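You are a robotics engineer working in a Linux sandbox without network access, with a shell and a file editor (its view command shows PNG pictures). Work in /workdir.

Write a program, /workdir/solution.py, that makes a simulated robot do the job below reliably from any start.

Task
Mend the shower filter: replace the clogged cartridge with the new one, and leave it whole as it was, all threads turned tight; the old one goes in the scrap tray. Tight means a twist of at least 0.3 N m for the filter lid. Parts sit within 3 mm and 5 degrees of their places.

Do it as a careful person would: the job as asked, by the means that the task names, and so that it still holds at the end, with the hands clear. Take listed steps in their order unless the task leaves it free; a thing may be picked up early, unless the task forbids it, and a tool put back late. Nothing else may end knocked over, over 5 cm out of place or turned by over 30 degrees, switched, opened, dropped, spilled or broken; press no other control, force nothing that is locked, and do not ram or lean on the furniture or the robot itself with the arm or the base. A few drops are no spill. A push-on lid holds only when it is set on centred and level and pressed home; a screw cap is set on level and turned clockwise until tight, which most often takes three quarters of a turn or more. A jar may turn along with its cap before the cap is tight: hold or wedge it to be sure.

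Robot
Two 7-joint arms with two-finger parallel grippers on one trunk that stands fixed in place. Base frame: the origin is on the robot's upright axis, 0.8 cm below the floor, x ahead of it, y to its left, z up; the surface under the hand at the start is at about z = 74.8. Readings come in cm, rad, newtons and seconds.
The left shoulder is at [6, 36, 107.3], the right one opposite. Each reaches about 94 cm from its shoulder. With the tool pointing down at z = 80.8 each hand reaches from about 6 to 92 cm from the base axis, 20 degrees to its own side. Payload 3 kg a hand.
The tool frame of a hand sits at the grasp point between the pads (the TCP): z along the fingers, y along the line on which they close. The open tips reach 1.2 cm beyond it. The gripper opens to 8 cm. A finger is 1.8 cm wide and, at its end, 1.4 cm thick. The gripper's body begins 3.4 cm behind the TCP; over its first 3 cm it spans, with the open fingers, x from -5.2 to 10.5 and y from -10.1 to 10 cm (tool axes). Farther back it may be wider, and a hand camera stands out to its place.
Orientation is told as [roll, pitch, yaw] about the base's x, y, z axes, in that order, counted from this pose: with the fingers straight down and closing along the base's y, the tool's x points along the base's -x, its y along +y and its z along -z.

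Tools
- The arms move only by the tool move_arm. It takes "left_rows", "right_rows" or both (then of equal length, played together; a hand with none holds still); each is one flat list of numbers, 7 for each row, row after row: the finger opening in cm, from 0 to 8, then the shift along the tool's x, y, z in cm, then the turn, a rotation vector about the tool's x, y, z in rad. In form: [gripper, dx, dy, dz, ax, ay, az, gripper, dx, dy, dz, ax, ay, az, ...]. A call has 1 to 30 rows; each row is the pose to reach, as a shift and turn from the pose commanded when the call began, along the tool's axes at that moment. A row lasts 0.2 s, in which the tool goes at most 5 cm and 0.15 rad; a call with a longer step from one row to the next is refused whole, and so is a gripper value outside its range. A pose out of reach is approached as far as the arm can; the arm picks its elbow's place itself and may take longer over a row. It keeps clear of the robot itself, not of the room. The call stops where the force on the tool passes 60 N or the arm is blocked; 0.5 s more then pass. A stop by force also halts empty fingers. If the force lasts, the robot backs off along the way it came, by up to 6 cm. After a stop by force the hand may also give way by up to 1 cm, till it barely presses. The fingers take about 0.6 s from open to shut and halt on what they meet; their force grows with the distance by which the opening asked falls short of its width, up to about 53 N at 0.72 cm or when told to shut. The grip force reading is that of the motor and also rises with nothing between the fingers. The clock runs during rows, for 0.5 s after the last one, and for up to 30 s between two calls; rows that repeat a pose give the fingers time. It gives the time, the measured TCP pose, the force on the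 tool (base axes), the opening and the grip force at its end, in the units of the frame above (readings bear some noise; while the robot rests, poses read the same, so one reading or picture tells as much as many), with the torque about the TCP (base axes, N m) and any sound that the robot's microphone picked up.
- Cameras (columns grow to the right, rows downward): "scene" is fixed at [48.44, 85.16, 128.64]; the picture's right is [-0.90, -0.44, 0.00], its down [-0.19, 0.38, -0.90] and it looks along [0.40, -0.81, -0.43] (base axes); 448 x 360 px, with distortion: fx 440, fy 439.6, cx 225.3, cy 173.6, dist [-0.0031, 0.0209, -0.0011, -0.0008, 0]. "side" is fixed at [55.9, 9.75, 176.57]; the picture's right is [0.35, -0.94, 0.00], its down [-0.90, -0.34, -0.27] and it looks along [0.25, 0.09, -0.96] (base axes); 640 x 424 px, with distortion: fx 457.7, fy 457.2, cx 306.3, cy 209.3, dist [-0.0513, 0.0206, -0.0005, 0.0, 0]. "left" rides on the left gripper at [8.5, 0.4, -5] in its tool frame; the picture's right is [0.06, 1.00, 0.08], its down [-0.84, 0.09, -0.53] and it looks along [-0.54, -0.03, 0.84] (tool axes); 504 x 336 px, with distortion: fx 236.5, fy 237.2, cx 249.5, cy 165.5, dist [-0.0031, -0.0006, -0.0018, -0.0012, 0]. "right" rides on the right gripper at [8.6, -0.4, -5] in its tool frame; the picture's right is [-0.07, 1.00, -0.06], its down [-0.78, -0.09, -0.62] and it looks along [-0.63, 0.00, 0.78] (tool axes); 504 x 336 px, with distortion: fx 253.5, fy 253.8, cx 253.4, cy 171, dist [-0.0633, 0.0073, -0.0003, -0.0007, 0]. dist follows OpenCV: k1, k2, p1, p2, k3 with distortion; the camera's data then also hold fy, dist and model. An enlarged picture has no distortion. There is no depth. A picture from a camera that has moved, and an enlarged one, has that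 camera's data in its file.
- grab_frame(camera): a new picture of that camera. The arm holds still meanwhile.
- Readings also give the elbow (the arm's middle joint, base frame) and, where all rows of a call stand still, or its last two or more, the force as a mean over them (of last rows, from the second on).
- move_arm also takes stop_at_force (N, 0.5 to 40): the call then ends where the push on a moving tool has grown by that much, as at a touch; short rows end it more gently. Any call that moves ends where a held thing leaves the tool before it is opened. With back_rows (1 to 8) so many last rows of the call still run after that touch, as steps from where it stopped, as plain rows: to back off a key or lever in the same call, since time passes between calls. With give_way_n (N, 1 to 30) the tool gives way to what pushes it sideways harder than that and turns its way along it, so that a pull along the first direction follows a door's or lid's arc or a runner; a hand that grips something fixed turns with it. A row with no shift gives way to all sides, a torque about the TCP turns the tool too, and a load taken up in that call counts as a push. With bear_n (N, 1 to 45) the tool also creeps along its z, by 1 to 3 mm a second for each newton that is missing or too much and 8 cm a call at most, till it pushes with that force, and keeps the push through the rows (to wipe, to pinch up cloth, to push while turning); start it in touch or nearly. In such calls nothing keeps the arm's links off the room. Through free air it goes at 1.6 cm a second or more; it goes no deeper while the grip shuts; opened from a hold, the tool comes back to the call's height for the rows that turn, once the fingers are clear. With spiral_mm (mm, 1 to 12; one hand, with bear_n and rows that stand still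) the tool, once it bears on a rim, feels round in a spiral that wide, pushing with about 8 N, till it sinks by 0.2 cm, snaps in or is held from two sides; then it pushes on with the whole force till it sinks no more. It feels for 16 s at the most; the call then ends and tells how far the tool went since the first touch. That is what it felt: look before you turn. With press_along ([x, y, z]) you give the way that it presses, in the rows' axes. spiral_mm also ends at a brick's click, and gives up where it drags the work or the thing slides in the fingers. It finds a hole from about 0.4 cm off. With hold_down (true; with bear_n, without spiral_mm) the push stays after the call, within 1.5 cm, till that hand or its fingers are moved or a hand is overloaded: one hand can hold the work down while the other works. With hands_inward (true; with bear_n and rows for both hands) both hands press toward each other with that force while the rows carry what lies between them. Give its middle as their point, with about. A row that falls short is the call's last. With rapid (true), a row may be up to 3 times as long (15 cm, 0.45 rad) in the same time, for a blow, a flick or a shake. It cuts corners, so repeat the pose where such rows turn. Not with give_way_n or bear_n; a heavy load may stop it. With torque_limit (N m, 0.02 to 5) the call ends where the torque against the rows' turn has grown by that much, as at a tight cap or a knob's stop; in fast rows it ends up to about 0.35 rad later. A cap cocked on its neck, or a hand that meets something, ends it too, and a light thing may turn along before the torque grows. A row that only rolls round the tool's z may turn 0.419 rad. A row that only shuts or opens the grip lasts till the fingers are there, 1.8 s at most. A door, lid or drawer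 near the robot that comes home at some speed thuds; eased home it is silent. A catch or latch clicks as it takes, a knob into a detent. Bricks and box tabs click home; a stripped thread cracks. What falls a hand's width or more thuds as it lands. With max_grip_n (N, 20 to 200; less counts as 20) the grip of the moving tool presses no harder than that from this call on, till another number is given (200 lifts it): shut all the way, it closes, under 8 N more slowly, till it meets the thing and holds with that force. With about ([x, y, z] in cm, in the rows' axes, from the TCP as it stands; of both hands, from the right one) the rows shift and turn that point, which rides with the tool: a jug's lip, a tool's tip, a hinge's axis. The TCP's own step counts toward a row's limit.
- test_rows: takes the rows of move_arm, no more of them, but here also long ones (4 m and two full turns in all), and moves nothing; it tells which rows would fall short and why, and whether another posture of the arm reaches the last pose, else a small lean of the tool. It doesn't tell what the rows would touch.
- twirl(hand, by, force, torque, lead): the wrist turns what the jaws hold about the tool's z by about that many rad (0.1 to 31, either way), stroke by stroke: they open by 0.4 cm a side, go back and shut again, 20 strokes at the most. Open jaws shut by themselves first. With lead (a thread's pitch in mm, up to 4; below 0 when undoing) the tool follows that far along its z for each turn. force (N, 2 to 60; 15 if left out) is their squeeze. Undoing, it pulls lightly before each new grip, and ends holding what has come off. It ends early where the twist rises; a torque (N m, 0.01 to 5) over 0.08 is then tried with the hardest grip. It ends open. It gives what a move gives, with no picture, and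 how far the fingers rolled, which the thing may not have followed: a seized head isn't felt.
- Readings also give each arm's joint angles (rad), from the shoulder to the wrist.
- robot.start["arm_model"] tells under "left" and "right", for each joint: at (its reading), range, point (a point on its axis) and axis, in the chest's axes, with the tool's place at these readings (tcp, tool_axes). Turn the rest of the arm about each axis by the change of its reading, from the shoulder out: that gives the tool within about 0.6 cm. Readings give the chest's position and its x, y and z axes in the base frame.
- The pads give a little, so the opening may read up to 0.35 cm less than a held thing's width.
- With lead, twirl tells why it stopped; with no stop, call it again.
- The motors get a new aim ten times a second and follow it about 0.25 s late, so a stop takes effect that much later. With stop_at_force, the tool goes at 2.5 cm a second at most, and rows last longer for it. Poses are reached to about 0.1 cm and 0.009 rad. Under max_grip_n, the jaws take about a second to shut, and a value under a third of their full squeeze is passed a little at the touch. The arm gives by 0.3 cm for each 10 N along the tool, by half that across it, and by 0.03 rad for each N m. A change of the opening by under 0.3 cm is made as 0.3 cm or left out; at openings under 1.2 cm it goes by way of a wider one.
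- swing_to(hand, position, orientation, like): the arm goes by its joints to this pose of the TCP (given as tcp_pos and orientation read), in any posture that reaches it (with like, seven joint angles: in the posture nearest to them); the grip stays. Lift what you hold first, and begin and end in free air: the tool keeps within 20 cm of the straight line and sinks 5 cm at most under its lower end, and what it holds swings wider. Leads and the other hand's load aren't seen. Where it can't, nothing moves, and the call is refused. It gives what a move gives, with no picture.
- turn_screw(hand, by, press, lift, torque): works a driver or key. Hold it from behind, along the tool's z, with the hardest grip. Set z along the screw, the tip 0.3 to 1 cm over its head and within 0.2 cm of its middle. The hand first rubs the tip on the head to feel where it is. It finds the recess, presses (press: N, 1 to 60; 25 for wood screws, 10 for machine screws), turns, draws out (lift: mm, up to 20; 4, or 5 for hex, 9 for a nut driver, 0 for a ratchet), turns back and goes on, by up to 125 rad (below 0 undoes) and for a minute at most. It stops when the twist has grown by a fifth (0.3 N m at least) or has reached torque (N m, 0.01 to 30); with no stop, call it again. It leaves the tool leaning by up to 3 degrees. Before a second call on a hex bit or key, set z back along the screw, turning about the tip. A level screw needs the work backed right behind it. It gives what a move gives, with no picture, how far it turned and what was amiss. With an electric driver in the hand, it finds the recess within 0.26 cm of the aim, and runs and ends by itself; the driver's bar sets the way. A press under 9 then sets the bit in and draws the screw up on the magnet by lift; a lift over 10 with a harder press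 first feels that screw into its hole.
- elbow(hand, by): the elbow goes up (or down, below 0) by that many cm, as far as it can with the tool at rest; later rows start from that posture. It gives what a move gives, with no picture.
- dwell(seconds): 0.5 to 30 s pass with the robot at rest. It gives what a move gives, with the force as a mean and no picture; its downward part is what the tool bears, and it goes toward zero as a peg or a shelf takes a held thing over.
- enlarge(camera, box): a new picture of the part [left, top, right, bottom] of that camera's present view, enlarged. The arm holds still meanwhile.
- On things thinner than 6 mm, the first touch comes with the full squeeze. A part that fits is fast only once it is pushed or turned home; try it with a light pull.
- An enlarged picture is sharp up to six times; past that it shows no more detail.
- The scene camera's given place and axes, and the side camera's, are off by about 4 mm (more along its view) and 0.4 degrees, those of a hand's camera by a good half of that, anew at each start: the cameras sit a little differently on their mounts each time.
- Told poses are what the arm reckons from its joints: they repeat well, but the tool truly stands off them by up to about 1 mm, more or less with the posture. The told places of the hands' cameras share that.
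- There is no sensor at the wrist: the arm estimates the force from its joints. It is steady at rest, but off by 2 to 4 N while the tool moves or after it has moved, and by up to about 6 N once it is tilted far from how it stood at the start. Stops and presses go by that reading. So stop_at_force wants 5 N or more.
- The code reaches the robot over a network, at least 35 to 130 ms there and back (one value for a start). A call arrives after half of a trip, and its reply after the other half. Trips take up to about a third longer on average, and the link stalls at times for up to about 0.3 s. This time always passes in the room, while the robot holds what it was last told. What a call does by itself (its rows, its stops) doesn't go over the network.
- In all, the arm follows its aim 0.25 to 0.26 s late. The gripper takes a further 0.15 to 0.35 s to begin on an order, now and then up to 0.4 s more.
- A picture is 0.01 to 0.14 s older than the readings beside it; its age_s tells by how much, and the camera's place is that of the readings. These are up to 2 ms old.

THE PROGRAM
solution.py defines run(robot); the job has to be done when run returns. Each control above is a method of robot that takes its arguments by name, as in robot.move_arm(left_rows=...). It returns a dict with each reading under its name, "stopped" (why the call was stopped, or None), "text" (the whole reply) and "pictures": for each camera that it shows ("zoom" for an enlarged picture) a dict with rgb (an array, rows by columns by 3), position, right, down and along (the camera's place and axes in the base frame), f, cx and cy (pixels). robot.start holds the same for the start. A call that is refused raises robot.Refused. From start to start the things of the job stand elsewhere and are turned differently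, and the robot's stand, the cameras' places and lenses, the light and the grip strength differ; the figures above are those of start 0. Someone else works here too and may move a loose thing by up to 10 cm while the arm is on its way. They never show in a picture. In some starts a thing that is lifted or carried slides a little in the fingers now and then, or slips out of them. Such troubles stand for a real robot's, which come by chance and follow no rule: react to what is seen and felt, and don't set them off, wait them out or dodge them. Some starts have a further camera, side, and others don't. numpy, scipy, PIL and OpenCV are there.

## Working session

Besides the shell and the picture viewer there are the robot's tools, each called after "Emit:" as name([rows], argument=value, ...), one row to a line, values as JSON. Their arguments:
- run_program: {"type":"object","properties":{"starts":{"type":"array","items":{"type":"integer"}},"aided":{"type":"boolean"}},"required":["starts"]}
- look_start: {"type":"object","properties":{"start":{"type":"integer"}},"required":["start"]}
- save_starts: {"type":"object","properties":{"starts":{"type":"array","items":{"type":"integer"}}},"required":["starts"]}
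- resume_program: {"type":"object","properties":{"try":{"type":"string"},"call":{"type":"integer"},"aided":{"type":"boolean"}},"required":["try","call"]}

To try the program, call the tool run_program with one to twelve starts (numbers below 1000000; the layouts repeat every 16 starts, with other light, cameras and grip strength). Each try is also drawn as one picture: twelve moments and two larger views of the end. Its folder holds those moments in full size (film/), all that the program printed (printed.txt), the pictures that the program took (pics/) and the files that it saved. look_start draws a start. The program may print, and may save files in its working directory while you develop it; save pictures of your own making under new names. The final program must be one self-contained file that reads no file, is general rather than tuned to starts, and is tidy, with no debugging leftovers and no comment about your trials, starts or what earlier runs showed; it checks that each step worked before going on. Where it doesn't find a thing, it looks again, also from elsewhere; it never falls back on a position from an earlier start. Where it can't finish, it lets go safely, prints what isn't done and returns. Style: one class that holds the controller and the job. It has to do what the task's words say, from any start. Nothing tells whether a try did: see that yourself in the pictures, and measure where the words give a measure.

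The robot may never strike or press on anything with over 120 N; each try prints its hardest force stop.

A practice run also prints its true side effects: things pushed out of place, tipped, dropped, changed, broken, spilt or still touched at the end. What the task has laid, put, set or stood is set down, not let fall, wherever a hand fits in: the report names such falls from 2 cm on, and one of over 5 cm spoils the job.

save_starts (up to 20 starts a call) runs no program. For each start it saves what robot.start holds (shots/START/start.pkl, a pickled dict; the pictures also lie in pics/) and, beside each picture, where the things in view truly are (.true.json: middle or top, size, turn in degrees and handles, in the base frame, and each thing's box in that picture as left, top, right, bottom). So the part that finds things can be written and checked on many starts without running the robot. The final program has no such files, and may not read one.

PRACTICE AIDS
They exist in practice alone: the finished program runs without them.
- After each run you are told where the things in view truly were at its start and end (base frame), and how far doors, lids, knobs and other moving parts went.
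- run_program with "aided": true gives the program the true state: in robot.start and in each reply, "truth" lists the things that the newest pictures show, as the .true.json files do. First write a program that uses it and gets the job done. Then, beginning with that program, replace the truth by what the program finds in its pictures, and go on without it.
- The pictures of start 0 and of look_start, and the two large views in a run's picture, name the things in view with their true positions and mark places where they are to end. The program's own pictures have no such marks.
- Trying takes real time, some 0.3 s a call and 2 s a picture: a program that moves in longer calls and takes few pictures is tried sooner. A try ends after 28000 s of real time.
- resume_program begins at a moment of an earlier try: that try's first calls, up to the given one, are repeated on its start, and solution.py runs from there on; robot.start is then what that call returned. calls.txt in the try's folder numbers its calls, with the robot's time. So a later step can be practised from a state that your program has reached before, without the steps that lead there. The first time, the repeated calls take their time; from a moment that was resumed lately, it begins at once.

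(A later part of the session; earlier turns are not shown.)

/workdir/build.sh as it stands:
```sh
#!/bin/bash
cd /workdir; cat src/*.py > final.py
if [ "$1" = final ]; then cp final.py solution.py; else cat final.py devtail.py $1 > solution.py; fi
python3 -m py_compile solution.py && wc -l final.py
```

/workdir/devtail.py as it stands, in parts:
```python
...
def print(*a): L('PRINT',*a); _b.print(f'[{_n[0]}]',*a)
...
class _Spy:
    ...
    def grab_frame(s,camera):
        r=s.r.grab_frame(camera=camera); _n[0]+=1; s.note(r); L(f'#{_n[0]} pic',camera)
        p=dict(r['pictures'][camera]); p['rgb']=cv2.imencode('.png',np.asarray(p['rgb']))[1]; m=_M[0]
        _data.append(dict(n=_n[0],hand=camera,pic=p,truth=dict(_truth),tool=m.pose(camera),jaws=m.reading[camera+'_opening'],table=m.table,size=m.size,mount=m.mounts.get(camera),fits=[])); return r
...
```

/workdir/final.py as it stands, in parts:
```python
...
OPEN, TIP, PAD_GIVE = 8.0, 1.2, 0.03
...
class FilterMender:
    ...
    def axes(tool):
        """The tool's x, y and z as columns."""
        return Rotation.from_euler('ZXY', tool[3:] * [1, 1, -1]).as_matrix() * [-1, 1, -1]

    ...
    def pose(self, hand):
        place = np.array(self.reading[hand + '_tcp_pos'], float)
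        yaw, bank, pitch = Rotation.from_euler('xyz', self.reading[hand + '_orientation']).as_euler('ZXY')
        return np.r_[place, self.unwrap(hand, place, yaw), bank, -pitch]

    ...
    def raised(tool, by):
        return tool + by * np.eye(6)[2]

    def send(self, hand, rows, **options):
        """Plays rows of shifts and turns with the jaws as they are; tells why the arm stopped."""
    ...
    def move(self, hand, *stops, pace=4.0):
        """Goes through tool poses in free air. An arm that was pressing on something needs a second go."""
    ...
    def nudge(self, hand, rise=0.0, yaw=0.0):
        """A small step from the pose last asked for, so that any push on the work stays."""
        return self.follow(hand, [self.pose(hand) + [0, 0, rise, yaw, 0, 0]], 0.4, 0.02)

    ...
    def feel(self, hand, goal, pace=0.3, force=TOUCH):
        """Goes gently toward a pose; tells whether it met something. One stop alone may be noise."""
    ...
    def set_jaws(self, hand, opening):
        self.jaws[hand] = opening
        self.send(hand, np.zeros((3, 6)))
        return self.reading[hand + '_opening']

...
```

```bash
cd /workdir && cat src/f_*.py src/g_*.py
```

```text
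    # ---------------------------------------------------------------- work on the housing

    def holding_pose(self, spot, back=0.5):
        """The left hand lies flat: under the lid if there is one, else clear of a rising cartridge."""
        height, lean = (4.95, -1.43) if self.body == 'filter' else (5.55, -1.55)
        return np.array([spot[0], spot[1] + back, self.table + height, QUARTER, 0, lean])

    def twisting_pose(self, pose, swing, back=0.25):
        """The right hand leans away from the left one's camera."""
        tool = np.r_[self.along(pose, 9.7 + pose[7]), QUARTER + swing, 0, 0.92]
        tool[:3] -= back * self.axes(tool)[:, 2]
        return tool

    def is_workable(self, spot, for_holding):
        """Whether both hands get at the housing when it stands there."""
        if not all(self.reaches(hand, np.r_[spot, self.table + TRAVEL_HEIGHT, 0, 0, 0]) for hand in SIDE):
            return False
        pose = np.r_[spot, self.table, UP, self.size, 0]
        tools = [self.holding_pose(spot, back) for back in (0.5, 4, 8)]
        tools += [self.twisting_pose(pose, swing) for swing in (-SWING, 0, SWING)]
        return not for_holding or spot[0] < self.bench + 3 and max(self.crowding(t, self.body) for t in tools) < 0.2

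    def settle(self, for_holding):
        """Sees that the housing stands where it can be worked on."""
        pose = self.things[self.body]
        if not (self.upright(pose) and pose[2] < self.table + 0.8 and self.is_workable(pose[:2], for_holding)):
            spot = self.work_spot()
            self.fetch(self.body, spot)
            self.set_down(spot, self.table)

    def work_spot(self):
        for spot in self.spots((self.bench, 0)):
            if self.is_free(spot) and self.is_workable(spot, True):
                return spot
        raise RuntimeError('there is no room to work on the housing')

    def hold_housing(self):
        self.settle(True)
        self.travel('left', self.holding_pose(self.things[self.body], 8))
        pose = self.confirm('left', self.body)
        self.move('left', self.holding_pose(pose, 5.5))
        if self.feel('left', self.holding_pose(pose), 0.5):
            raise RuntimeError('the left hand met something before the housing')
        self.grip('left', BODY_WIDTH)
        pose[0] = self.pose('left')[0]

    def leave_housing(self):
        self.open_jaws('left', self.body)
        self.move('left', self.raised(self.holding_pose(self.things[self.body], 8), 1), pace=1.5)
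        self.confirm('left', self.body)
        self.rest('left')

    def held_twisting(self, way):
        """Holds the housing and grips the lid anew for each stroke; way 1 undoes it, -1 does it up.

        Gives the pose at which each stroke is to end, and the twist that is read before it.
        """
        self.hold_housing()
        pose = self.things['filter']
        self.travel('right', self.twisting_pose(pose, -way * SWING, 7))
        if self.feel('right', self.twisting_pose(pose, -way * SWING), 0.5):
            raise RuntimeError('the right hand met something before the lid')
        for _ in range(STROKES):
            bias = self.twist()
            self.grip('right', 2 * KINDS['lid'].radius)
            yield self.twisting_pose(pose, way * SWING), bias
            pose[7] = np.clip(pose[7] + way * 2 * SWING * LEAD, 0, THREAD)
            self.open_jaws('right')
            self.move('right', self.twisting_pose(pose, -way * SWING))

    def end_twisting(self):
        self.open_jaws('right')
        self.move('right', self.twisting_pose(self.things['filter'], self.pose('right')[3] - QUARTER, 8), pace=1.5)
        self.leave_housing()

    def twist(self):
        """The twist between the two hands; above zero it tightens the lid."""
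        return (self.reading['right_moment'][2] - self.reading['left_moment'][2]) / 2

    def loosen_lid(self):
        """Undoes the lid till it turns easily."""
        for stroke, (end, bias) in enumerate(self.held_twisting(1)):
            self.follow('right', [end], turn=0.06)
            if stroke and bias - self.twist() < LOOSE:
                self.loosened = True
                return self.end_twisting()
        raise RuntimeError('the lid does not come loose')

    def work_lid_off(self, rest):
        """Takes off a lid that may stick, stroke by stroke, trying it with a light pull after each."""
        for end, _ in self.held_twisting(1):
            self.follow('right', [end], turn=0.06)
            gap = (self.pose('right') - self.pose('left'))[2]
            self.nudge('right', rise=0.6)
            if (self.pose('right') - self.pose('left'))[2] > gap + 0.45:
                self.draw_off(rest)
                return self.set_aside(self.lid_place())
            self.nudge('right', rise=-0.6)
        raise RuntimeError('the lid does not come off')

    def draw_off(self, rest):
        """Lifts the gripped part clear of the held housing, and lets go of that."""
        tool = self.pose('right')
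        depth = KINDS[rest].height - SEAT[CARRIES[self.body]] - self.things[self.body][7]
        self.take_off(rest)
        self.nudge('right', rise=depth * self.size + 2)
        self.watch_load()
        self.carry(tool + [3, -7, 0, 0, 0, 0])
        self.leave_housing()

    def tighten_lid(self):
        """Turns till the twist is well over what is asked, or the pads slip under a good one.

        Tells whether that came about with the lid down on its seat. A cocked lid is not forced.
        """
        snug, tight = 0, False
        for end, bias in self.held_twisting(-1):
            limit = TIGHT if self.things['filter'][7] < THREAD / 2 else SNUG
            self.follow('right', [end], turn=0.05, torque_limit=SNUG)
            twists = [self.twist() - bias]
            while min(twists[-2:]) < limit and self.pose('right')[3] > end[3] + 0.03 and len(twists) < 40:
                self.nudge('right', yaw=-0.03)
                twists.append(self.twist() - bias)
            snug = snug + 1 if twists[-1] > SNUG else 0
            tight = min(twists[-2:]) >= limit or snug == 2
            if tight:
                break
        self.end_twisting()
        return tight and self.things['filter'][7] < THREAD / 3

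    def spin_lid(self, hand, way, enough):
        """Spins the gripped lid from above, pressing the housing to the table so that it stays.

        Goes on till the lid has gone far enough along the thread or goes no further; gives how far.
        """
        middle, gone = self.mid_yaw(hand, self.pose(hand)), 0.0
        for stroke in range(8):
            if stroke:
                self.set_jaws(hand, self.reading[hand + '_opening'] + 0.9)
                self.roll(hand, middle - way * ROLL)
                spot = self.confirm(hand, 'filter', close=True)[:2]
                self.move(hand, np.r_[spot, self.pose(hand)[2], middle - way * ROLL, 0, 0])
                self.grip(hand, 2 * KINDS['lid'].radius)
            self.nudge(hand, rise=-0.6)
            height = self.pose(hand)[2]
            self.roll(hand, middle + way * ROLL, LEAD * self.size, 0.25)
            went = way * (self.pose(hand)[2] - height)
            self.nudge(hand, rise=0.6 - way * (2 * ROLL * LEAD * self.size - went))
            self.things['filter'][7] += way * went
            gone += went
            if gone > enough or (stroke and went < 0.08):
                break
        return gone

    def grip_lid_from_above(self, hand, way):
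        yaw = self.mid_yaw(hand, self.things['filter']) - way * ROLL
        self.close_on(hand, 'filter', np.r_[0, 0, 0, yaw, 0, 0], KINDS['filter'].grip + self.things['filter'][7])
        self.grip(hand, 2 * KINDS['lid'].radius)

    def spin_lid_off(self):
        """Spins the loosened lid off, and sees after a short lift that the housing has stayed down."""
        self.settle(False)
        self.grip_lid_from_above('right', 1)
        self.spin_lid('right', 1, np.inf)
        self.spun = True
        self.confirm('right', 'filter', close=True)
        self.take_off('clogged')
        self.nudge('right', rise=1.5)
        views = [self.look('right')]
        stays, hangs = (self.fit(views, 'flank', self.things['clogged'] + rise * np.eye(8)[2], 0.08 * np.eye(3))[1]
                        for rise in (0, 1.5))
        if hangs > stays:
            raise RuntimeError('the lid is still on its thread')
        self.lift()

    def take_off(self, rest):
        """Notes that the lid or cartridge now goes with the right hand, and what rests without it."""
        part, pose = CARRIES[self.body], self.things.pop(self.body)
        self.bear('right', part, np.r_[self.along(pose, SEAT[part] + pose[7]), pose[3:7], 0])
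        self.body, self.things[rest] = rest, np.r_[pose[:7], 0]

    def put_on(self, part):
        """Fetches the cartridge or the lid and lowers it home; gives the hand and the joint pose."""
        hand = self.fetch(part, self.things[self.body][:2], wind_up=part == 'lid')
        housing = self.things[self.body]
        self.bring_over(housing[:2], self.along(housing, KINDS[self.body].height)[2])
        housing, score = self.fit(self.watch_load(), 'flank', housing, 0.4 * np.eye(3)[:2])
        if score < LIKELY:
            raise RuntimeError('the housing is not where it was')
        self.things[self.body] = housing
        seat = self.along(housing, SEAT[part])[2]
        entered = (KINDS[self.body].height - SEAT[part] - 1) * self.size
        home = self.stance(housing[:2], seat + 6)
        for tried in range(9):
            aside = 0.2 * np.sqrt(tried) * np.array([np.cos(2.4 * tried), np.sin(2.4 * tried)])
            tool = home + [*aside, -6, 0, 0, 0]
            self.move(hand, np.r_[tool[:2], self.pose(hand)[2], tool[3:]])
            self.feel(hand, self.raised(tool, -0.5), 0.4)
            if part == 'new':
                self.feel(hand, self.raised(tool, -1), 0.3, PUSH)
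            proud = self.pose(hand)[2] - tool[2]
            if proud < entered:
                del self.things[self.body]
                self.body = STATES[self.stage + 1]
                self.things[self.body] = np.r_[self.load_pose()[:2], housing[2:7], max(proud, 0) / self.size]
                return hand
            self.nudge(hand, rise=0.9)
        raise RuntimeError(f'the {NAMES[part]} does not go on the housing')

    def press_home(self):
        """Presses the new cartridge into its seat with the shut fingertips."""
        self.settle(False)
        pose = self.things['loaded']
        yaw = self.bearing('left', pose)
        self.travel('left', np.r_[self.along(pose, 15 + pose[7]), yaw, 0, 0])
        seated = np.r_[self.along(self.confirm('left', 'loaded'), KINDS['loaded'].height) + TIP * UP, yaw, 0, 0]
        above = self.raised(seated, self.pose('left')[2] - seated[2])
        self.set_jaws('left', 0)
        self.move('left', above)
        self.feel('left', self.raised(seated, -1))
        self.feel('left', self.raised(seated, -2.5), 0.2, PRESS)
        proud = self.pose('left')[2] - seated[2]
        self.move('left', above, pace=1.5)
        self.set_jaws('left', OPEN)
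        if abs(proud) > 0.35:
            raise RuntimeError('the new cartridge is not in its seat')

    # ---------------------------------------------------------------- the job

    def get_ready(self):
        """Feels the table's height, stands the filter before the robot and checks the cameras on it."""
        if self.bench is None:
            self.bench = self.things['filter'][0] - 14.5
            spot = self.work_spot()
            self.travel('left', np.r_[spot, TABLE + TIP + 4, 0, 0, 0])
            if not self.feel('left', np.r_[spot, TABLE + TIP - 4, 0, 0, 0]):
                self.bench = None
                raise RuntimeError('the table is not to be felt')
            self.table = self.pose('left')[2] - TIP
            for pose in filter(self.upright, self.things.values()):
                pose[2:6] = self.table + BOARD, *UP
        if self.size_doubt:
            self.home = self.things['filter'][:2]
        self.settle(True)
        self.calibrate()

    def open_filter(self):
        if self.body != 'filter':
            if not self.upright(self.things['lid']) or np.linalg.norm(self.things['lid'][:2] - self.lid_place()) > 5:
                self.fetch('lid', self.lid_place())
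                self.set_aside(self.lid_place())
        elif self.spun:
            self.work_lid_off('clogged')
            self.take_stock()
        else:
            if not self.loosened:
                self.loosen_lid()
            self.spin_lid_off()
            self.set_aside(self.lid_place())

    def lid_place(self):
        return np.array([self.bench - 1.5, -20])

    def pull_old(self):
        """Holds the housing and draws the old cartridge out of it."""
        self.hold_housing()
        pose = self.things['clogged']
        tool = np.r_[self.along(pose, RIM + pose[7]) + 1.7 * UP, QUARTER, 0, 0.6]
        self.travel('right', tool - np.r_[5 * self.axes(tool)[:, 2], 0, 0, 0])
        self.feel('right', tool, 0.5)
        self.grip('right', 2 * KINDS['old'].radius)
        self.draw_off('housing')

    def discard_old(self):
        if self.body == 'clogged':
            self.pull_old()
        elif not self.old_is_in_tray():
            self.fetch('old', self.tray)
        if self.load:
            self.set_down(self.tray, self.table + TRAY_FLOOR)
            view = self.overlook(self.tray)
            tray = self.red_box(view)
            self.things['old'], score = self.fit_resting([view], 'old', self.things['old'], 0.4)
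            if tray is None or np.linalg.norm(tray - self.tray) > 2 or score < LIKELY or not self.old_is_in_tray():
                raise RuntimeError('the old cartridge is not to be seen in the tray')

    def old_is_in_tray(self):
        pose = self.things['old']
        middle = self.along(pose, KINDS['old'].height / 2)
        low = pose[2] < self.table + TRAY_RIM - 1.5 if self.upright(pose) else middle[2] < self.table + TRAY_RIM + 0.3
        return low and np.linalg.norm(middle[:2] - self.tray) < 2.5

    def insert_new(self):
        if self.body == 'housing':
            self.settle(False)
            self.nudge(self.put_on('new'), rise=0.2)
            self.release('loaded', self.things['loaded'])
        self.press_home()

    def close_filter(self):
        self.settle(False)
        hand = 'right'
        if self.body == 'loaded':
            hand = self.put_on('lid')
            if abs(self.pose(hand)[5]) > 0.04:
                self.release('filter', self.things['filter'])
            self.load = None
        if self.things['filter'][7] > 0.3:
            if self.jaws[hand] == OPEN:
                self.grip_lid_from_above(hand, -1)
            self.spin_lid(hand, -1, 0.35 * self.size)
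            self.open_jaws(hand, 'filter')
        if not self.tighten_lid():
            self.work_lid_off('loaded')
            raise RuntimeError('the lid did not go down on its seat')

    def put_back(self):
        if not self.upright(self.things['filter']) or np.linalg.norm(self.things['filter'][:2] - self.home) > 1:
            self.fetch('filter', self.home)
            self.set_down(self.home, self.table + BOARD)

    def attempt(self, step):
        """Does a step; after a setback it lets go, sees how things stand and goes on from there."""
        for tried in range(ATTEMPTS):
            try:
                if tried or not self.things:
                    self.let_go()
                    self.take_stock()
                step()
                return True
            except (RuntimeError, self.robot.Refused) as setback:
                print(f'Setback: {setback}.')
        return False

    def mend(self):
        steps = [(0, self.get_ready, 'getting the filter'), (0, self.open_filter, 'taking the lid off'),
                 (1, self.discard_old, 'putting the old cartridge in the tray'),
                 (2, self.insert_new, 'seating the new cartridge'),
                 (3, self.close_filter, 'screwing the lid tight'), (4, self.put_back, 'putting the filter back')]
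        undone = []
        for stage, step, words in steps:
            self.stage = stage
            if undone or not self.attempt(step):
                undone.append(words)
        try:
            self.let_go()
        except (RuntimeError, self.robot.Refused):
            undone.append('taking the hands clear')
        print(f'Not done: {", ".join(undone)}.' if undone else 'The filter is mended.')


def run(robot):
    FilterMender(robot).mend()
```

```bash
cd /workdir && cat hook_peel.py; cat devtail.py; cat lg.sh; ls runs | tail -20
```

```text
def _hook(m):
    def mend():
        h='right'; R=m.robot.r; m.jaws[h]=OPEN; t0=m.pose(h)
        def st(name):
            m.set_jaws(h,OPEN); t=[t for t in R.grab_frame(camera=h)['truth'] if t['name']=='filter lid'][0]; tl=m.pose(h)
            a=(np.array(t['centre'])-tl[:3])@m.axes(tl); print(name,a.round(2),t['tilt'],t['yaw'],m.reading[h+'_opening']); return a[1]
        def go(*ws):
            out=[]
            for w in ws: s=m.follow(h,[t0+w],0.4,0.05); out.append((round(m.reading[h+'_force'][2]),s and s[:20]))
            print('  ',out)
        a=st('start')
        for name,ws in VAR:
            go(*ws,np.zeros(6)); st(' open'); m.set_jaws(h,0)
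            if abs(st(name))<0.6: break
    m.mend=mend
VAR=[('bank.12',[[0,0,0,0,.12,0],[0,0,0,0,-.12,0]]),('bank.2',[[0,0,0,0,.2,0],[0,0,0,0,-.2,0]]),('bank.3',[[0,0,0,0,.3,0],[0,0,0,0,-.3,0]]),('lean.3',[[0,0,0,0,0,.3],[0,0,0,0,0,-.3]])]


# ======== development wrapper
import time as _time, traceback as _tb, builtins as _b, pickle as _pk, sys as _sys
_log=open('log.txt','w'); _depth=[0]; _truth={}; _n=[0]; _M=[0]; _data=[]
def L(*a): _log.write(' '*_depth[0]+' '.join(map(str,a))+'\n'); _log.flush()
def print(*a): L('PRINT',*a); _b.print(f'[{_n[0]}]',*a)
def F(x):
    if isinstance(x,np.ndarray): return '['+' '.join('%.2f'%v for v in x.ravel()[:9])+']'
    if isinstance(x,(float,np.floating)): return '%.2f'%x
    if isinstance(x,(tuple,list)): return '('+','.join(F(v) for v in x[:4])+')'
    if isinstance(x,SimpleNamespace): return '<>'
    return str(x)[:60] if not callable(x) else x.__name__
_NAME={'lid':'filter lid','new':'new cartridge','old':'clogged cartridge'}
def TR(kind):
    t=_truth.get(_NAME.get(kind,'filter housing'))
    s='' if not t else f"truth@{t['n']} {t['centre'][:2]} foot {t['foot_top_z'][0]} tilt {t['tilt']} yaw {t['yaw']}"
    if kind in CARRIES:
        t=_truth.get(_NAME[CARRIES[kind]])
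        if t: s+=f" | part@{t['n']} foot {t['foot_top_z'][0]} yaw {t['yaw']}"
    return s
class _Spy:
    def __init__(s,r): s.r=r; s.start=r.start; s.Refused=r.Refused; s.note(r.start)
    def note(s,r):
        for t in r.get('truth') or []:
            if 'centre' in t: _truth[t['name']]=dict(t,n=_n[0])
    def grab_frame(s,camera):
        r=s.r.grab_frame(camera=camera); _n[0]+=1; s.note(r); L(f'#{_n[0]} pic',camera)
        p=dict(r['pictures'][camera]); p['rgb']=cv2.imencode('.png',np.asarray(p['rgb']))[1]; m=_M[0]
        _data.append(dict(n=_n[0],hand=camera,pic=p,truth=dict(_truth),tool=m.pose(camera),jaws=m.reading[camera+'_opening'],table=m.table,size=m.size,mount=m.mounts.get(camera),fits=[])); return r
    def move_arm(s,**k):
        r=s.r.move_arm(**k); _n[0]+=1; s.note(r); h='left' if 'left_rows' in k else 'right'
        extra=[l for l in r['text'].split('\n') if not l.startswith(('left_','right_','chest','t:')) and 'joints allow' not in l and 'stopped in' not in l]
        L(f"#{_n[0]} t{r['t']} {h[0]} n{len(k[h+'_rows'])//7}",r[h+'_tcp_pos'],r[h+'_orientation'],'F',r[h+'_force'],'tw %.2f'%((r['right_moment'][2]-r['left_moment'][2])/2),'o',r[h+'_opening'],(r['stopped'] or '')[:90],*[e[:120] for e in extra])
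        return r
def _wrap(name,kindarg=None):
    f=getattr(FilterMender,name)
    def g(self,*a,**k):
        quiet=_sys._getframe(1).f_code.co_name=='candidates' or (name=='fit' and _sys._getframe(1).f_code.co_name=='fit_resting')
        if quiet: return f(self,*a,**k)
        if kindarg is None: L('>',name,*map(F,a))
        _depth[0]+=1
        try: r=f(self,*a,**k)
        finally: _depth[0]-=1
        if kindarg is not None: L('=',name,a[kindarg],F(r),TR(a[kindarg])); _data[-1]['fits'].append((a[1],np.array(a[2]),r[0].copy(),_sys._getframe(1).f_code.co_name))
        elif name in('calibrate','get_ready'): L('=',name,{h:F(m*[[1],[100]]) for h,m in self.mounts.items()},'table',F(self.table),'size %.3f'%self.size,F(self.things.get('filter')),TR('filter'),_truth['new cartridge']['size'] if _truth else '')
        elif name=='take_stock': L('= stock',self.body,{k:F(p) for k,p in self.things.items()},F(self.tray),{k:(t['centre'],t['tilt']) for k,t in _truth.items()})
        elif r is not None and name in('spin_lid','red_box','find'): L('=',name,F(r))
        return r
    g.__name__=name; setattr(FilterMender,name,g)
for _m in 'get_ready open_filter discard_old insert_new close_filter put_back take_stock calibrate find red_box take set_down release let_go hold_housing leave_housing loosen_lid tighten_lid spin_lid put_on press_home pull_old lift work_lid_off spin_lid_off draw_off'.split(): _wrap(_m)
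_wrap('fit_resting',1); _wrap('fit',1)
_cand=FilterMender.candidates
def _c(self,views,kind,spots):
    r=sorted(_cand(self,views,kind,spots),key=lambda c:-c[0]); L('cand',len(views),kind,*['%.2f %s %d|'%(s,self.along(p,KINDS[k].height/2).round(1),np.degrees(np.arccos(p[5]))) for s,k,p in r[:3]]); return r
FilterMender.candidates=_c
def _hook(m): pass
def run(robot):
    t=_time.time(); m=FilterMender(_Spy(robot)); _M[0]=m; _hook(m)
    try: m.mend()
    except Exception: L(_tb.format_exc()); raise
    finally: _pk.dump(_data[:200],open('data.pkl','wb')); L('real',round(_time.time()-t),'cpu',round(_time.process_time()))
#!/bin/bash
# lg.sh RUN from to : compact log between call numbers
awk -v a=$2 -v b=$3 '{if(match($0,/^ *#[0-9]+/)){s=substr($0,RSTART,RLENGTH); gsub(/[ #]/,"",s); n=s+0} if(n>=a&&n<=b)print}' /workdir/runs/$1*/log.txt | sed -E 's/stopped in row ([0-9]+) \([a-z]+ hand\): the (force|torque).*/STOP\1 \2/; s/, / /g; s/^ +//; s/ 0.00 0.00 1.00 / UP /' | cut -c1-${4:-150}
042_start116
042_start117
042_start118
042_start119
042_start120
042_start121
042_start122
043_start120
043_start123
043_start124
043_start125
043_start126
043_start127
043_start128
043_start129
043_start130
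043_start131
043_start132
043_start133
044_start127
```

```bash
cd /workdir && ./lg.sh 043_start127 100 135 220 | head -70
```

```text
#100 t229.0 r n2 [63.62 0.08 84.71] [0.004 0.002 -2.525] F [1.3 0.2 0.0] tw -0.06 o 5.6 
#101 t230.3 r n3 [63.62 0.08 84.7] [0.007 0.002 -2.526] F [0.9 0.0 -0.6] tw -0.07 o 6.5 
#102 t233.3 r n12 [63.7 0.15 84.69] [0.009 0.0 -1.045] F [0.7 1.1 -1.0] tw 0.01 o 6.5 
#103 pic right
= fit_resting filter ([64.09 0.33 74.57 UP 0.93 0.89],0.38) truth@103 [64.0 0.3] foot 74.6 tilt 1 yaw 6.0 | part@103 foot 81.7 yaw -169.0
#104 t234.3 r n1 [64.02 0.31 84.69] [-0.003 0.002 -1.037] F [-0.1 0.3 -0.3] tw 0.04 o 6.5 
#105 t235.9 r n3 [64.01 0.32 84.71] [-0.005 -0.002 -1.036] F [-0.4 -0.3 -0.7] tw 0.04 o 5.6 
#106 t236.8 r n2 [64.06 0.34 84.7] [-0.003 -0.002 -1.036] F [-2.9 -1.2 9.9] tw 0.08 o 5.6 
#107 t241.5 r n20 [64.06 0.45 84.75] [0.005 -0.002 -2.524] F [0.1 0.9 5.1] tw -0.03 o 5.6 
#108 t242.5 r n2 [64.02 0.31 84.77] [0.0 -0.003 -2.524] F [0.8 0.9 -0.5] tw -0.03 o 5.6 
= spin_lid 0.52
#109 pic right
= fit_resting filter ([64.04 0.43 74.60 UP 0.93 1.05],0.43) truth@109 [64.0 0.4] foot 74.6 tilt 1 yaw 34.0 | part@109 foot 81.8 yaw 107.0
#110 t244.1 r n4 [64.02 0.28 86.26] [0.0 -0.003 -2.524] F [1.5 0.6 -2.5] tw -0.03 o 5.6 
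#111 pic right
= fit flank ([64.06 0.41 74.67 UP 0.93 0.00],0.56) truth@111 [64.0 0.4] foot 74.6 tilt 0 yaw 34.0
= fit flank ([64.05 0.40 76.22 UP 0.93 0.00],0.34) truth@111 [64.0 0.4] foot 74.6 tilt 0 yaw 34.0
> lift
#112 t245.4 r n3 [64.04 0.33 89.02] [0.0 -0.003 -2.524] F [-0.1 -1.1 -1.0] tw -0.03 o 5.6 
#113 pic right
= fit lid ([64.09 0.36 86.15 -0.00 -0.00 1.00 0.93 0.00],0.45) truth@113 [64.0 0.3] foot 86.0 tilt 1 yaw 107.0
= fit lid ([64.09 0.36 86.14 -0.00 -0.00 1.00 0.93 0.00],0.45) truth@113 [64.0 0.3] foot 86.0 tilt 1 yaw 107.0
> set_down [62.79 -20.00] 74.57
#114 t251.0 r n24 [62.94 -17.16 80.25] [0.0 -0.007 -2.765] F [1.5 -0.5 -1.1] tw -0.08 o 5.6 
#115 t252.1 r n3 [62.75 -19.99 80.21] [0.0 -0.005 -2.812] F [0.2 0.3 -1.5] tw -0.12 o 5.6 
#116 pic right
= fit lid ([62.79 -19.99 77.34 UP 0.93 0.00],0.48) truth@116 [62.7 -20.0] foot 77.2 tilt 1 yaw 90.0
= fit lid ([62.79 -19.99 77.30 -0.00 -0.00 1.00 0.93 0.00],0.48) truth@116 [62.7 -20.0] foot 77.2 tilt 1 yaw 90.0
#117 t253.3 r n2 [62.74 -19.98 80.33] [0.0 -0.005 -2.81] F [0.1 -0.4 -2.2] tw -0.10 o 5.6 
#118 t256.1 r n18 [62.79 -20.03 77.55] [0.002 0.0 -2.811] F [0.5 0.5 0.1] tw -0.12 o 5.6 STOP11 force
#119 t257.4 r n14 [62.79 -20.02 77.55] [0.002 0.0 -2.811] F [0.4 0.9 -0.1] tw -0.03 o 5.6 STOP4 force
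> release lid [62.85 -20.02 74.68 -0.00 0.00 1.00 0.93 0.00]
#120 t259.0 r n3 [62.78 -20.02 77.55] [0.002 0.0 -2.811] F [0.7 0.9 -0.8] tw -0.03 o 8.0 
#121 pic right
= fit lid ([63.26 -21.11 74.76 -0.00 0.00 1.00 0.93 0.00],0.39) truth@121 [63.1 -21.2] foot 74.6 tilt 2 yaw 90.0
#122 t260.7 r n3 [62.74 -20.01 77.55] [0.002 0.0 -2.811] F [0.7 0.9 -1.7] tw -0.04 o 6.5 
#123 t265.7 r n22 [62.72 -20.04 77.54] [0.005 0.002 -2.963] F [1.7 -0.8 0.7] tw -0.10 o 6.5 
#124 t267.2 r n3 [62.73 -20.03 77.54] [0.005 0.002 -2.963] F [0.9 -0.5 -1.0] tw -0.03 o 5.6 
#125 t268.8 r n3 [62.73 -20.03 77.54] [0.005 0.002 -2.963] F [0.8 -0.7 -1.3] tw -0.04 o 8.0 
#126 pic right
= fit lid ([63.11 -21.18 74.80 -0.00 0.00 1.00 0.93 0.00],0.40) truth@126 [62.9 -21.2] foot 74.6 tilt 2 yaw 81.0
#127 t270.5 r n3 [62.73 -20.03 77.54] [0.005 0.002 -2.963] F [0.8 -0.5 -0.7] tw -0.04 o 6.5 
#128 t275.5 r n22 [62.84 -20.0 77.54] [-0.002 -0.002 -2.655] F [1.3 -0.5 -0.8] tw 0.00 o 6.5 
#129 t277.5 r n3 [62.85 -20.01 77.54] [-0.002 -0.002 -2.655] F [1.3 -0.4 -0.3] tw 0.01 o 5.6 
#130 t279.1 r n3 [62.85 -20.01 77.54] [0.0 -0.002 -2.655] F [1.3 -0.3 -0.5] tw 0.01 o 8.0 
#131 pic right
= fit lid ([63.48 -21.02 74.74 -0.00 0.00 1.00 0.93 0.00],0.40) truth@131 [63.4 -21.1] foot 74.5 tilt 2 yaw 99.0
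#132 t280.6 r n3 [62.85 -20.01 77.54] [0.0 -0.002 -2.655] F [1.2 -0.5 -0.5] tw 0.01 o 6.5 
#133 t285.6 r n22 [62.79 -20.01 77.53] [0.004 -0.002 -2.965] F [1.4 -0.4 0.2] tw -0.09 o 6.5 
#134 t287.1 r n3 [62.77 -19.99 77.56] [0.0 0.002 -2.964] F [1.3 0.1 -0.4] tw -0.03 o 5.6 
#135 t288.7 r n3 [62.77 -19.99 77.55] [0.002 0.002 -2.964] F [1.2 0.1 -0.4] tw -0.04 o 8.0 
```

```bash
cd /workdir && cat pv.py | head -30; cat runs/044_start127/printed.txt | head -30; python3 pv.py 043_start127 121 126 
```

```text
from off import *
import sys
ims=[]; m=mender()
for a in sys.argv[1:]:
    if '_' in a: D=dataset(a); continue
    d=min(D,key=lambda d:abs(d['n']-int(a))); v=dview(m,d); im=draw(m,v,[(f[0],f[2]) for f in d['fits']],k=1); cv2.putText(im,str(d['n']),(65,20),0,.6,(0,255,0)); ims.append(im[:,60:440])
sheet(ims,min(4,len(ims)))
[1] start [-0.09  1.23  0.13] 2 90.0 8.0
[4]    [(-2, None), (8, None), (6, None)]
[5]  open [-0.01  1.16  0.05] 3 90.0 7.98
[7] bank.12 [0.03 1.19 0.15] 2 90.0 8.0
[10]    [(1, None), (15, None), (14, None)]
[11]  open [0.05 1.16 0.17] 2 90.0 8.0
[13] bank.2 [-0.07  1.2   0.17] 2 90.0 8.0
[16]    [(9, None), (19, None), (16, None)]
[17]  open [-0.02  1.08 -0.59] 19 90.0 8.0
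[19] bank.3 [0.01 1.25 0.17] 2 90.0 8.0
[22]    [(19, None), (21, None), (16, None)]
[23]  open [ 0.06  1.11 -0.71] 19 89.0 8.0
[25] lean.3 [-0.02  1.16  0.15] 2 90.0 7.98
```

View /workdir/v/a.png

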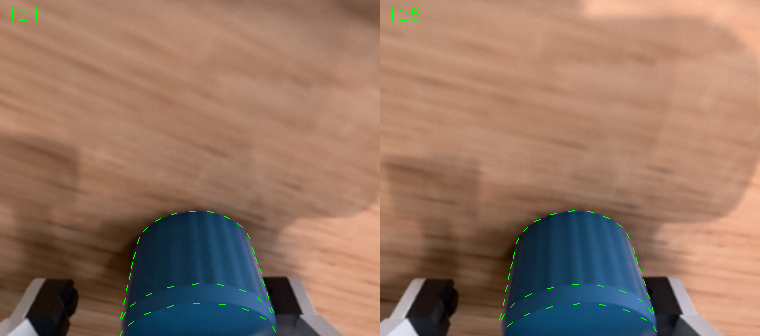

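```bash
cd /workdir && cat > hook_peel.py <<'E'
def _hook(m):
    def mend():
        h='right'; R=m.robot.r; m.jaws[h]=OPEN; t0=m.pose(h)
        def st(name):
            t=[t for t in R.grab_frame(camera=h)['truth'] if t['name']=='filter lid'][0]; tl=m.pose(h)
            a=(np.array(t['centre'])-tl[:3])@m.axes(tl); print(name,a.round(2),t['tilt'],t['yaw'],m.reading[h+'_opening'],m.reading[h+'_force'],round(tl[2]-t0[2],2)); return a[1]
        st('start')
        m.set_jaws(h,6.5); st('half')
        m.feel(h,m.raised(t0,-2),0.2,15); st('pinned')
        m.set_jaws(h,OPEN); st('open')
        m.move(h,t0); st('up')
    m.mend=mend
E
./build.sh hook_peel.py
```

```text
1195 final.py
```

Emit:
resume_program(try="043_start127", call=120, aided=true)

```text
start 127: the program ran to its end; ended at 267 s after 10 calls; force stops 0; side effects: filter housing was pushed out of place; filter lid is still touched; picture: runs/045_start127/film.png
truly, at the start (base frame, cm): new cartridge middle [79.7, 21.4, 80.2], turned -60.0 degrees; filter lid middle [78.8, -2.4, 85.2], turned 175.0 degrees; scrap tray top [81.2, -18.9, 76.1], turned 95.0 degrees; scrap tray middle [81.2, -18.9, 77.2], turned 95.0 degrees
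truly, at the end (base frame, cm): new cartridge middle [79.7, 21.4, 80.2], turned -60.0 degrees; filter lid middle [63.2, -21.2, 77.4], turned 90.0 degrees; clogged cartridge middle [64.0, 0.4, 79.8], turned 34.0 degrees; scrap tray top [81.2, -18.9, 76.1], turned 95.0 degrees; scrap tray middle [81.2, -18.9, 77.2], turned 95.0 degrees; filter housing middle [64.0, 0.4, 78.4], turned 34.0 degrees; shower filter kit board middle [82.6, -2.5, 75.2], turned -94.0 degrees; sauna pail kit board middle [75.0, -2.0, 48.9], turned -94.0 degrees; filter leaflet middle [105.4, -5.9, 87.8], turned -87.0 degrees
[0] start [-0.09  1.23  0.13] 2 90.0 8.0 [0.7, 0.9, -0.8] 0.0
[1] half [-0.02  0.52  0.13] 2 90.0 6.48 [0.7, 0.0, -1.3] 0.0
[3] pinned [-0.07  0.41  0.1 ] 1 90.0 6.48 [0.1, 0.1, -1.0] -0.03
[4] open [-0.07  1.2   0.15] 2 90.0 8.0 [0.2, 0.2, -0.2] 0.02
[5] up [-0.    1.25  0.12] 1 90.0 8.0 [1.0, -0.4, 0.5] -0.02
```

```bash
cd /workdir && cat > hook_peel.py <<'E'
def _hook(m):
    def mend():
        h='right'; R=m.robot.r; m.jaws[h]=OPEN; t0=m.pose(h)
        def st(name):
            t=[t for t in R.grab_frame(camera=h)['truth'] if t['name']=='filter lid'][0]; tl=m.pose(h)
            a=(np.array(t['centre'])-tl[:3])@m.axes(tl); print(name,a.round(2),t['tilt'],t['yaw'],m.reading[h+'_opening'],m.reading[h+'_force'],round(tl[2]-t0[2],2),m.reading['stopped']); return a[1]
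        st('start')
        p=R.enlarge(camera='right',box=[290,250,400,336])['pictures']['zoom']; cv2.imwrite('z1.png',np.asarray(p['rgb'])[...,::-1])
        p=R.enlarge(camera='right',box=[60,250,170,336])['pictures']['zoom']; cv2.imwrite('z2.png',np.asarray(p['rgb'])[...,::-1])
        m.set_jaws(h,6.2); st('half')
        for k in range(5):
            m.nudge(h,rise=-0.3); st('down')
            if m.reading[h+'_force'][2]>35: break
        m.set_jaws(h,OPEN); st('open')
        m.move(h,t0); st('up')
    m.mend=mend
E
./build.sh hook_peel.py
```

```text
1195 final.py
```

Emit:
resume_program(try="043_start127", call=120, aided=true)

```text
start 127: the program ran to its end; ended at 269 s after 19 calls; force stops 0; side effects: filter housing was pushed out of place; filter lid is still touched; picture: runs/046_start127/film.png
truly, at the start (base frame, cm): new cartridge middle [79.7, 21.4, 80.2], turned -60.0 degrees; filter lid middle [78.8, -2.4, 85.2], turned 175.0 degrees; scrap tray top [81.2, -18.9, 76.1], turned 95.0 degrees; scrap tray middle [81.2, -18.9, 77.2], turned 95.0 degrees
truly, at the end (base frame, cm): new cartridge middle [79.7, 21.4, 80.2], turned -60.0 degrees; filter lid middle [63.3, -21.2, 77.5], turned 91.0 degrees; clogged cartridge middle [64.0, 0.4, 79.8], turned 34.0 degrees; scrap tray top [81.2, -18.9, 76.1], turned 95.0 degrees; scrap tray middle [81.2, -18.9, 77.2], turned 95.0 degrees; filter housing middle [64.0, 0.4, 78.4], turned 34.0 degrees; shower filter kit board middle [82.6, -2.5, 75.2], turned -94.0 degrees; sauna pail kit board middle [75.0, -2.0, 48.9], turned -94.0 degrees; filter leaflet middle [105.4, -5.9, 87.8], turned -87.0 degrees
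[0] start [-0.09  1.23  0.13] 2 90.0 8.0 [0.7, 0.9, -0.8] 0.0 None
[1] half [-0.05  0.3   0.13] 2 90.0 6.2 [0.6, 0.8, -1.5] 0.0 None
[2] down [-0.07  0.3   0.11] 1 90.0 6.2 [-1.4, 0.7, 4.5] -0.02 None
[3] down [-0.01  0.35  0.21] 1 90.0 6.2 [-3.0, -0.7, 10.5] -0.02 None
[4] down [0.01 0.27 0.2 ] 1 90.0 6.2 [-3.0, -0.7, 16.0] -0.04 None
[5] down [-0.01  0.28  0.18] 1 90.0 6.2 [-5.6, -1.1, 23.1] -0.06 None
[6] down [-0.08  0.26  0.17] 0 89.0 6.2 [-7.7, -1.2, 27.2] -0.07 None
[7] open [0.   1.17 0.17] 0 89.0 8.0 [1.6, -0.7, -1.1] -0.1 None
[8] up [-0.02  1.19  0.04] 4 91.0 8.0 [-1.1, 0.0, 26.0] 0.01 None
```

```bash
cd /workdir && python3 -c "
import cv2,numpy as np
a=[cv2.imread(f'runs/046_start127/z{i}.png') for i in (2,1)]; print(a[0].shape); cv2.imwrite('v/a.png',np.clip(np.hstack(a)*1.6,0,255).astype('uint8'))"
```

```text
(332, 504, 3)
```

View /workdir/v/a.png

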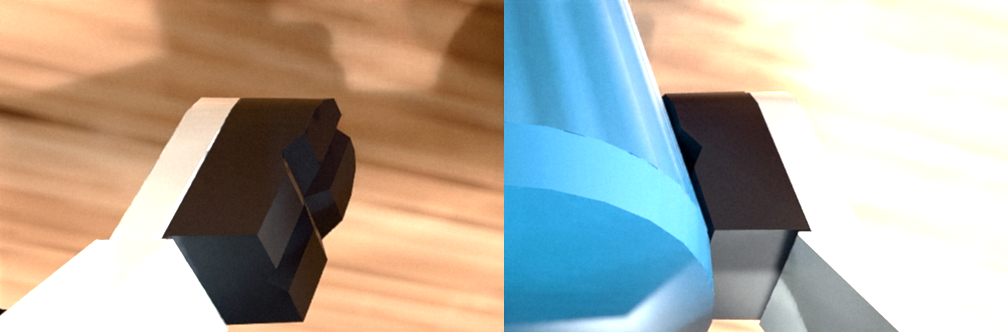

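```bash
cd /workdir && cat > clings.py <<'E'
import re,glob,sys,collections
tot=collections.Counter(); cl=collections.defaultdict(list)
for f in sorted(sum([glob.glob(f'runs/{p}*/log.txt') for p in sys.argv[1:]],[])):
    ctx=''; L=open(f).read().split('\n'); ev=[]
    for l in L:
        s=l.strip()
        if s.startswith('>'): ctx=' '.join(s.split()[1:3 if 'release' in s else 2])
        m=re.match(r'#(\d+) t\S+ (\w) n(\d+) .* o ([\d.]+)',s)
        if m: ev.append((int(m[1]),m[2],int(m[3]),float(m[4]),ctx))
    last=-99
    for i in range(2,len(ev)-2):
        a,b,c,d=ev[i-1:i+3]
        # n3 open, n3 half, long wiggle, n3 shut
        if a[2]==3 and b[2]==3 and c[2]>3 and d[2]==3 and a[1]==b[1]==c[1]==d[1] and d[3]<6.4 and (a[3]>b[3]+.3 or (a[3]<7.5 and ev[i+3][2]==3)) :
            if a[0]-last>7: cl[a[4]].append([f[5:17].replace('_start',':').strip('/l'),a[0],a[1],a[3],1])
            else: cl[a[4]][-1][4]+=1
            last=a[0]
for k,v in cl.items(): print(k,len(v),v)
E
python3 clings.py 04[0-3] | cut -c1-900; ls -d runs/04[0-3]* | wc -l
```

```text
unhand 6 [['041:104', 146, 'l', 7.95, 5], ['041:107', 145, 'l', 7.99, 1], ['041:107', 341, 'l', 7.99, 1], ['041:109', 355, 'l', 8.01, 4], ['042:106', 264, 'r', 8.0, 1], ['042:112', 184, 'l', 7.96, 1]]
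release lid 2 [['043:127', 120, 'r', 8.0, 6], ['043:129', 138, 'r', 8.0, 6]]
spin_lid 1 [['043:131', 272, 'r', 7.99, 1]]
leave_housing 1 [['043:133', 77, 'l', 8.0, 1]]
40
```

```bash
cd /workdir && cat > hook_peel.py <<'E'
def _hook(m):
    def mend():
        h='right'; R=m.robot.r; m.jaws[h]=OPEN; t0=m.pose(h)
        def st(name):
            t=[t for t in R.grab_frame(camera=h)['truth'] if t['name']=='filter lid'][0]; tl=m.pose(h)
            a=(np.array(t['centre'])-tl[:3])@m.axes(tl); print(name,a.round(2),t['tilt'],t['yaw'],m.reading[h+'_opening'],m.reading[h+'_force'],round(tl[2]-t0[2],2),m.reading['stopped'] or ''); return a[1]
        def test(name):
            m.set_jaws(h,6.0); m.set_jaws(h,OPEN); return abs(st('== '+name))<0.6
        for name,f in VAR:
            f(m,h,st)
            if test(name): break
    m.mend=mend
def ramp(m,h,w,n): m.send(h,np.outer(np.linspace(0,1,n+1)[1:],w))
def hang(m,h,st):
    ramp(m,h,[0,0,-1,0,0,0],2); st('up')
    for k in range(2): m.robot.r.dwell(seconds=10); st('wait')
    ramp(m,h,[0,0,1,0,0,0],3)
def shake(w):
    def f(m,h,st):
        ramp(m,h,[0,0,-.6,0,0,0],2)
        m.send(h,np.outer([1,1,-1,-1]*4+[0,0],w),rapid=True); st('shaken')
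        ramp(m,h,[0,0,.6,0,0,0],3)
    return f
def lean(m,h,st):
    m.set_jaws(h,6.5)
    for k in range(3): ramp(m,h,[0,0,0,0,.3,0],4); st('lean')
    ramp(m,h,[0,0,0,0,-.9,0],10)
VAR=[('hang',hang),('lean',lean),('yawshake',shake([0,0,0,0,0,.2])),('yshake',shake([0,2,0,0,0,0]))]
E
./build.sh hook_peel.py; python3 - <<'E'
import numpy as np
from scipy.spatial.transform import Rotation as R
ax=lambda t:R.from_euler('ZXY',np.array(t)*[1,1,-1]).as_matrix()*[-1,1,-1]
print(R.from_matrix(ax([0,0,0]).T@ax([0,0,-.3])).as_rotvec(), ax([0,0,-.9])@[10.6,0,-3.4])
E
```

```text
1195 final.py
[0.  0.3 0. ] [-3.92575417  0.         10.41673913]
```

Emit:
resume_program(try="043_start127", call=120, aided=true)

```text
start 127: the program ran to its end; ended at 316 s after 35 calls; force stops 0; side effects: filter housing was pushed out of place; picture: runs/047_start127/film.png
truly, at the start (base frame, cm): new cartridge middle [79.7, 21.4, 80.2], turned -60.0 degrees; filter lid middle [78.8, -2.4, 85.2], turned 175.0 degrees; scrap tray top [81.2, -18.9, 76.1], turned 95.0 degrees; scrap tray middle [81.2, -18.9, 77.2], turned 95.0 degrees
truly, at the end (base frame, cm): new cartridge middle [79.7, 21.4, 80.2], turned -60.0 degrees; filter lid middle [61.3, -20.3, 77.3], turned 106.0 degrees; clogged cartridge middle [64.0, 0.4, 79.8], turned 34.0 degrees; scrap tray top [81.2, -18.9, 76.1], turned 95.0 degrees; scrap tray middle [81.2, -18.9, 77.2], turned 95.0 degrees; filter housing middle [64.0, 0.4, 78.4], turned 34.0 degrees; shower filter kit board middle [82.6, -2.5, 75.2], turned -94.0 degrees; sauna pail kit board middle [75.0, -2.0, 48.9], turned -94.0 degrees; filter leaflet middle [105.4, -5.9, 87.8], turned -87.0 degrees
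[1] up [-0.03  1.19  0.19] 2 90.0 8.0 [0.4, 0.0, -2.6] 0.96 
[1] wait [-0.03  1.19  0.19] 2 90.0 8.0 [0.4, 0.0, -2.6] 0.96 
[1] wait [-0.03  1.19  0.19] 2 90.0 8.0 [0.4, 0.0, -2.6] 0.96 
[4] == hang [-0.04  1.24  0.13] 1 90.0 8.0 [0.9, -0.5, 0.4] 0.0 
[6] lean [-0.05  0.32 -0.24] 19 93.0 6.5 [1.3, -1.3, 4.6] 0.35 
[7] lean [-0.06  0.33 -0.62] 39 102.0 6.5 [0.9, -1.9, 7.2] 0.39 
[8] lean [ 0.01  0.37 -0.69] 44 105.0 6.5 [-0.9, -1.7, 7.2] 0.43 
[11] == lean [-0.05  1.1  -0.34] 16 88.0 8.0 [0.8, 0.1, 1.5] 0.13 
[13] shaken [-0.02  1.2   0.17] 12 90.0 8.0 [0.2, 0.2, -2.0] 0.63 
[16] == yawshake [ 0.03  1.12 -0.46] 18 87.0 8.0 [0.6, 1.1, -0.3] 0.03 
[18] shaken [-1.3  -1.25  1.12] 0 106.0 8.0 [0.6, -0.2, -0.3] 0.57 
[21] == yshake [-1.36 -0.19  0.64] 0 106.0 8.0 [0.2, 0.2, 0.5] 0.09
```

```bash
cd /workdir && python3 - <<'E'
s=open('hook_peel.py').read()
s=s[:s.index('VAR=[')]+"VAR=[('y1',shake([0,1,0,0,0,0])),('y2',shake([0,2,0,0,0,0])),('y3',shake([0,3,0,0,0,0])),('x2',shake([2,0,0,0,0,0])),('lean',lean),('y2',shake([0,2,0,0,0,0]))]\n"
open('hook_peel.py','w').write(s)
E
./build.sh hook_peel.py
```

```text
1195 final.py
```

Emit:
resume_program(try="043_start127", call=120, aided=true)

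```text
start 127: the program ran to its end; ended at 318 s after 46 calls; force stops 0; side effects: filter housing was pushed out of place; filter lid is still touched; picture: runs/048_start127/film.png
truly, at the start (base frame, cm): new cartridge middle [79.7, 21.4, 80.2], turned -60.0 degrees; filter lid middle [78.8, -2.4, 85.2], turned 175.0 degrees; scrap tray top [81.2, -18.9, 76.1], turned 95.0 degrees; scrap tray middle [81.2, -18.9, 77.2], turned 95.0 degrees
truly, at the end (base frame, cm): new cartridge middle [79.7, 21.4, 80.2], turned -60.0 degrees; filter lid middle [63.2, -21.0, 78.0], turned 87.0 degrees; clogged cartridge middle [64.0, 0.4, 79.8], turned 34.0 degrees; scrap tray top [81.2, -18.9, 76.1], turned 95.0 degrees; scrap tray middle [81.2, -18.9, 77.2], turned 95.0 degrees; filter housing middle [64.0, 0.4, 78.4], turned 34.0 degrees; shower filter kit board middle [82.6, -2.5, 75.2], turned -94.0 degrees; sauna pail kit board middle [75.0, -2.0, 48.9], turned -94.0 degrees; filter leaflet middle [105.4, -5.9, 87.8], turned -87.0 degrees
[2] shaken [-0.05  1.23  0.19] 2 90.0 8.0 [0.0, -0.1, -1.3] 0.56 
[5] == y1 [-0.    1.18  0.14] 2 90.0 8.0 [-0.1, 0.0, -0.4] 0.01 
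[7] shaken [-0.03  1.12  0.13] 2 90.0 8.0 [0.7, -0.8, -1.9] 0.6 
[10] == y2 [-0.03  1.22  0.13] 1 90.0 8.0 [0.8, -0.1, -0.8] -0.01 
[12] shaken [-0.08  1.24  0.2 ] 1 90.0 8.0 [0.6, 0.1, -1.4] 0.57 
[15] == y3 [-0.08  1.22  0.23] 1 90.0 8.0 [0.7, -0.2, 0.1] -0.01 
[17] shaken [0.03 1.19 0.16] 1 90.0 8.0 [0.2, -0.3, -1.2] 0.52 
[20] == x2 [0.03 1.18 0.24] 1 90.0 8.0 [0.0, 0.1, 0.0] 0.0 
[22] lean [-0.05  0.36 -0.25] 20 93.0 6.5 [1.7, -1.4, 4.7] 0.34 
[23] lean [ 0.03  0.33 -0.72] 40 103.0 6.5 [-0.2, -2.2, 4.9] 0.36 
[24] lean [-0.03  0.34 -0.75] 44 105.0 6.5 [-1.2, -0.4, 6.6] 0.4 
[27] == lean [ 0.03  1.09 -0.42] 16 87.0 8.0 [-0.5, 0.3, 1.1] 0.06 
[29] shaken [-0.01  1.25  0.2 ] 12 90.0 8.0 [0.3, 1.0, -0.7] 0.56 
[32] == y2 [ 0.01  1.15 -0.45] 17 87.0 8.0 [0.5, -0.4, 0.5] 0.03
```

Emit:
resume_program(try="043_start129", call=138, aided=true)

```text
start 129: the program ran to its end; ended at 365 s after 46 calls; force stops 0; side effects: filter housing was pushed out of place; filter lid is still touched; picture: runs/049_start129/film.png
truly, at the start (base frame, cm): new cartridge middle [77.6, 34.0, 80.0], turned 126.0 degrees; filter lid middle [80.3, 11.2, 85.1], turned 141.0 degrees; scrap tray top [82.5, -8.2, 75.7], turned 93.0 degrees; scrap tray middle [82.5, -8.2, 76.8], turned 93.0 degrees; filter housing middle [80.3, 11.2, 79.3], turned -101.0 degrees; shower filter kit board middle [82.5, 10.3, 74.8], turned -87.0 degrees
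truly, at the end (base frame, cm): new cartridge middle [77.6, 34.0, 80.0], turned 126.0 degrees; filter lid middle [64.8, -21.0, 77.6], turned 61.0 degrees; clogged cartridge middle [66.3, 0.0, 79.6], turned -81.0 degrees; scrap tray top [82.5, -8.2, 75.7], turned 93.0 degrees; filter housing middle [66.3, 0.0, 78.1], turned -81.0 degrees; scrap tray middle [82.5, -8.2, 76.8], turned 93.0 degrees; shower filter kit board middle [82.5, 10.3, 74.8], turned -87.0 degrees
[2] shaken [-0.21  1.13  0.24] 2 60.0 8.0 [-2.1, 2.6, -1.7] 0.55 
[5] == y1 [-0.21  1.14  0.17] 2 60.0 8.0 [-1.8, 1.4, 1.5] -0.02 
[7] shaken [-0.16  1.11  0.17] 2 60.0 8.0 [-3.1, 0.0, -1.7] 0.58 
[10] == y2 [-0.22  1.14  0.2 ] 2 60.0 8.0 [-3.1, 0.4, -1.0] 0.01 
[12] shaken [-0.17  1.14  0.15] 2 60.0 8.0 [-1.5, 2.5, -1.3] 0.56 
[15] == y3 [-0.15  1.08  0.18] 2 60.0 8.0 [-1.1, 1.9, 1.0] -0.01 
[17] shaken [-0.21  1.15  0.18] 2 60.0 8.0 [-2.6, 0.5, -0.7] 0.59 
[20] == x2 [-0.18  1.11  0.19] 1 61.0 8.0 [-1.6, 0.3, 1.0] 0.0 
[22] lean [-0.16  0.32 -0.15] 18 63.0 6.52 [-3.8, -0.6, 9.9] 0.41 
[23] lean [-0.2   0.32 -0.55] 36 70.0 6.54 [-5.1, -3.8, 9.8] 0.57 
[24] lean [-0.15  0.23 -0.23] 41 72.0 6.16 [-5.0, -0.2, 15.4] 0.93 
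[27] == lean [-0.19  1.08  0.13] 12 61.0 7.98 [-0.3, -0.1, -0.1] 0.4 
[29] shaken [-0.16  1.08  0.25] 12 61.0 7.98 [-2.3, 0.9, -0.2] 0.92 
[32] == y2 [-0.24  1.06  0.13] 12 61.0 8.0 [0.7, 0.7, 2.3] 0.39
```

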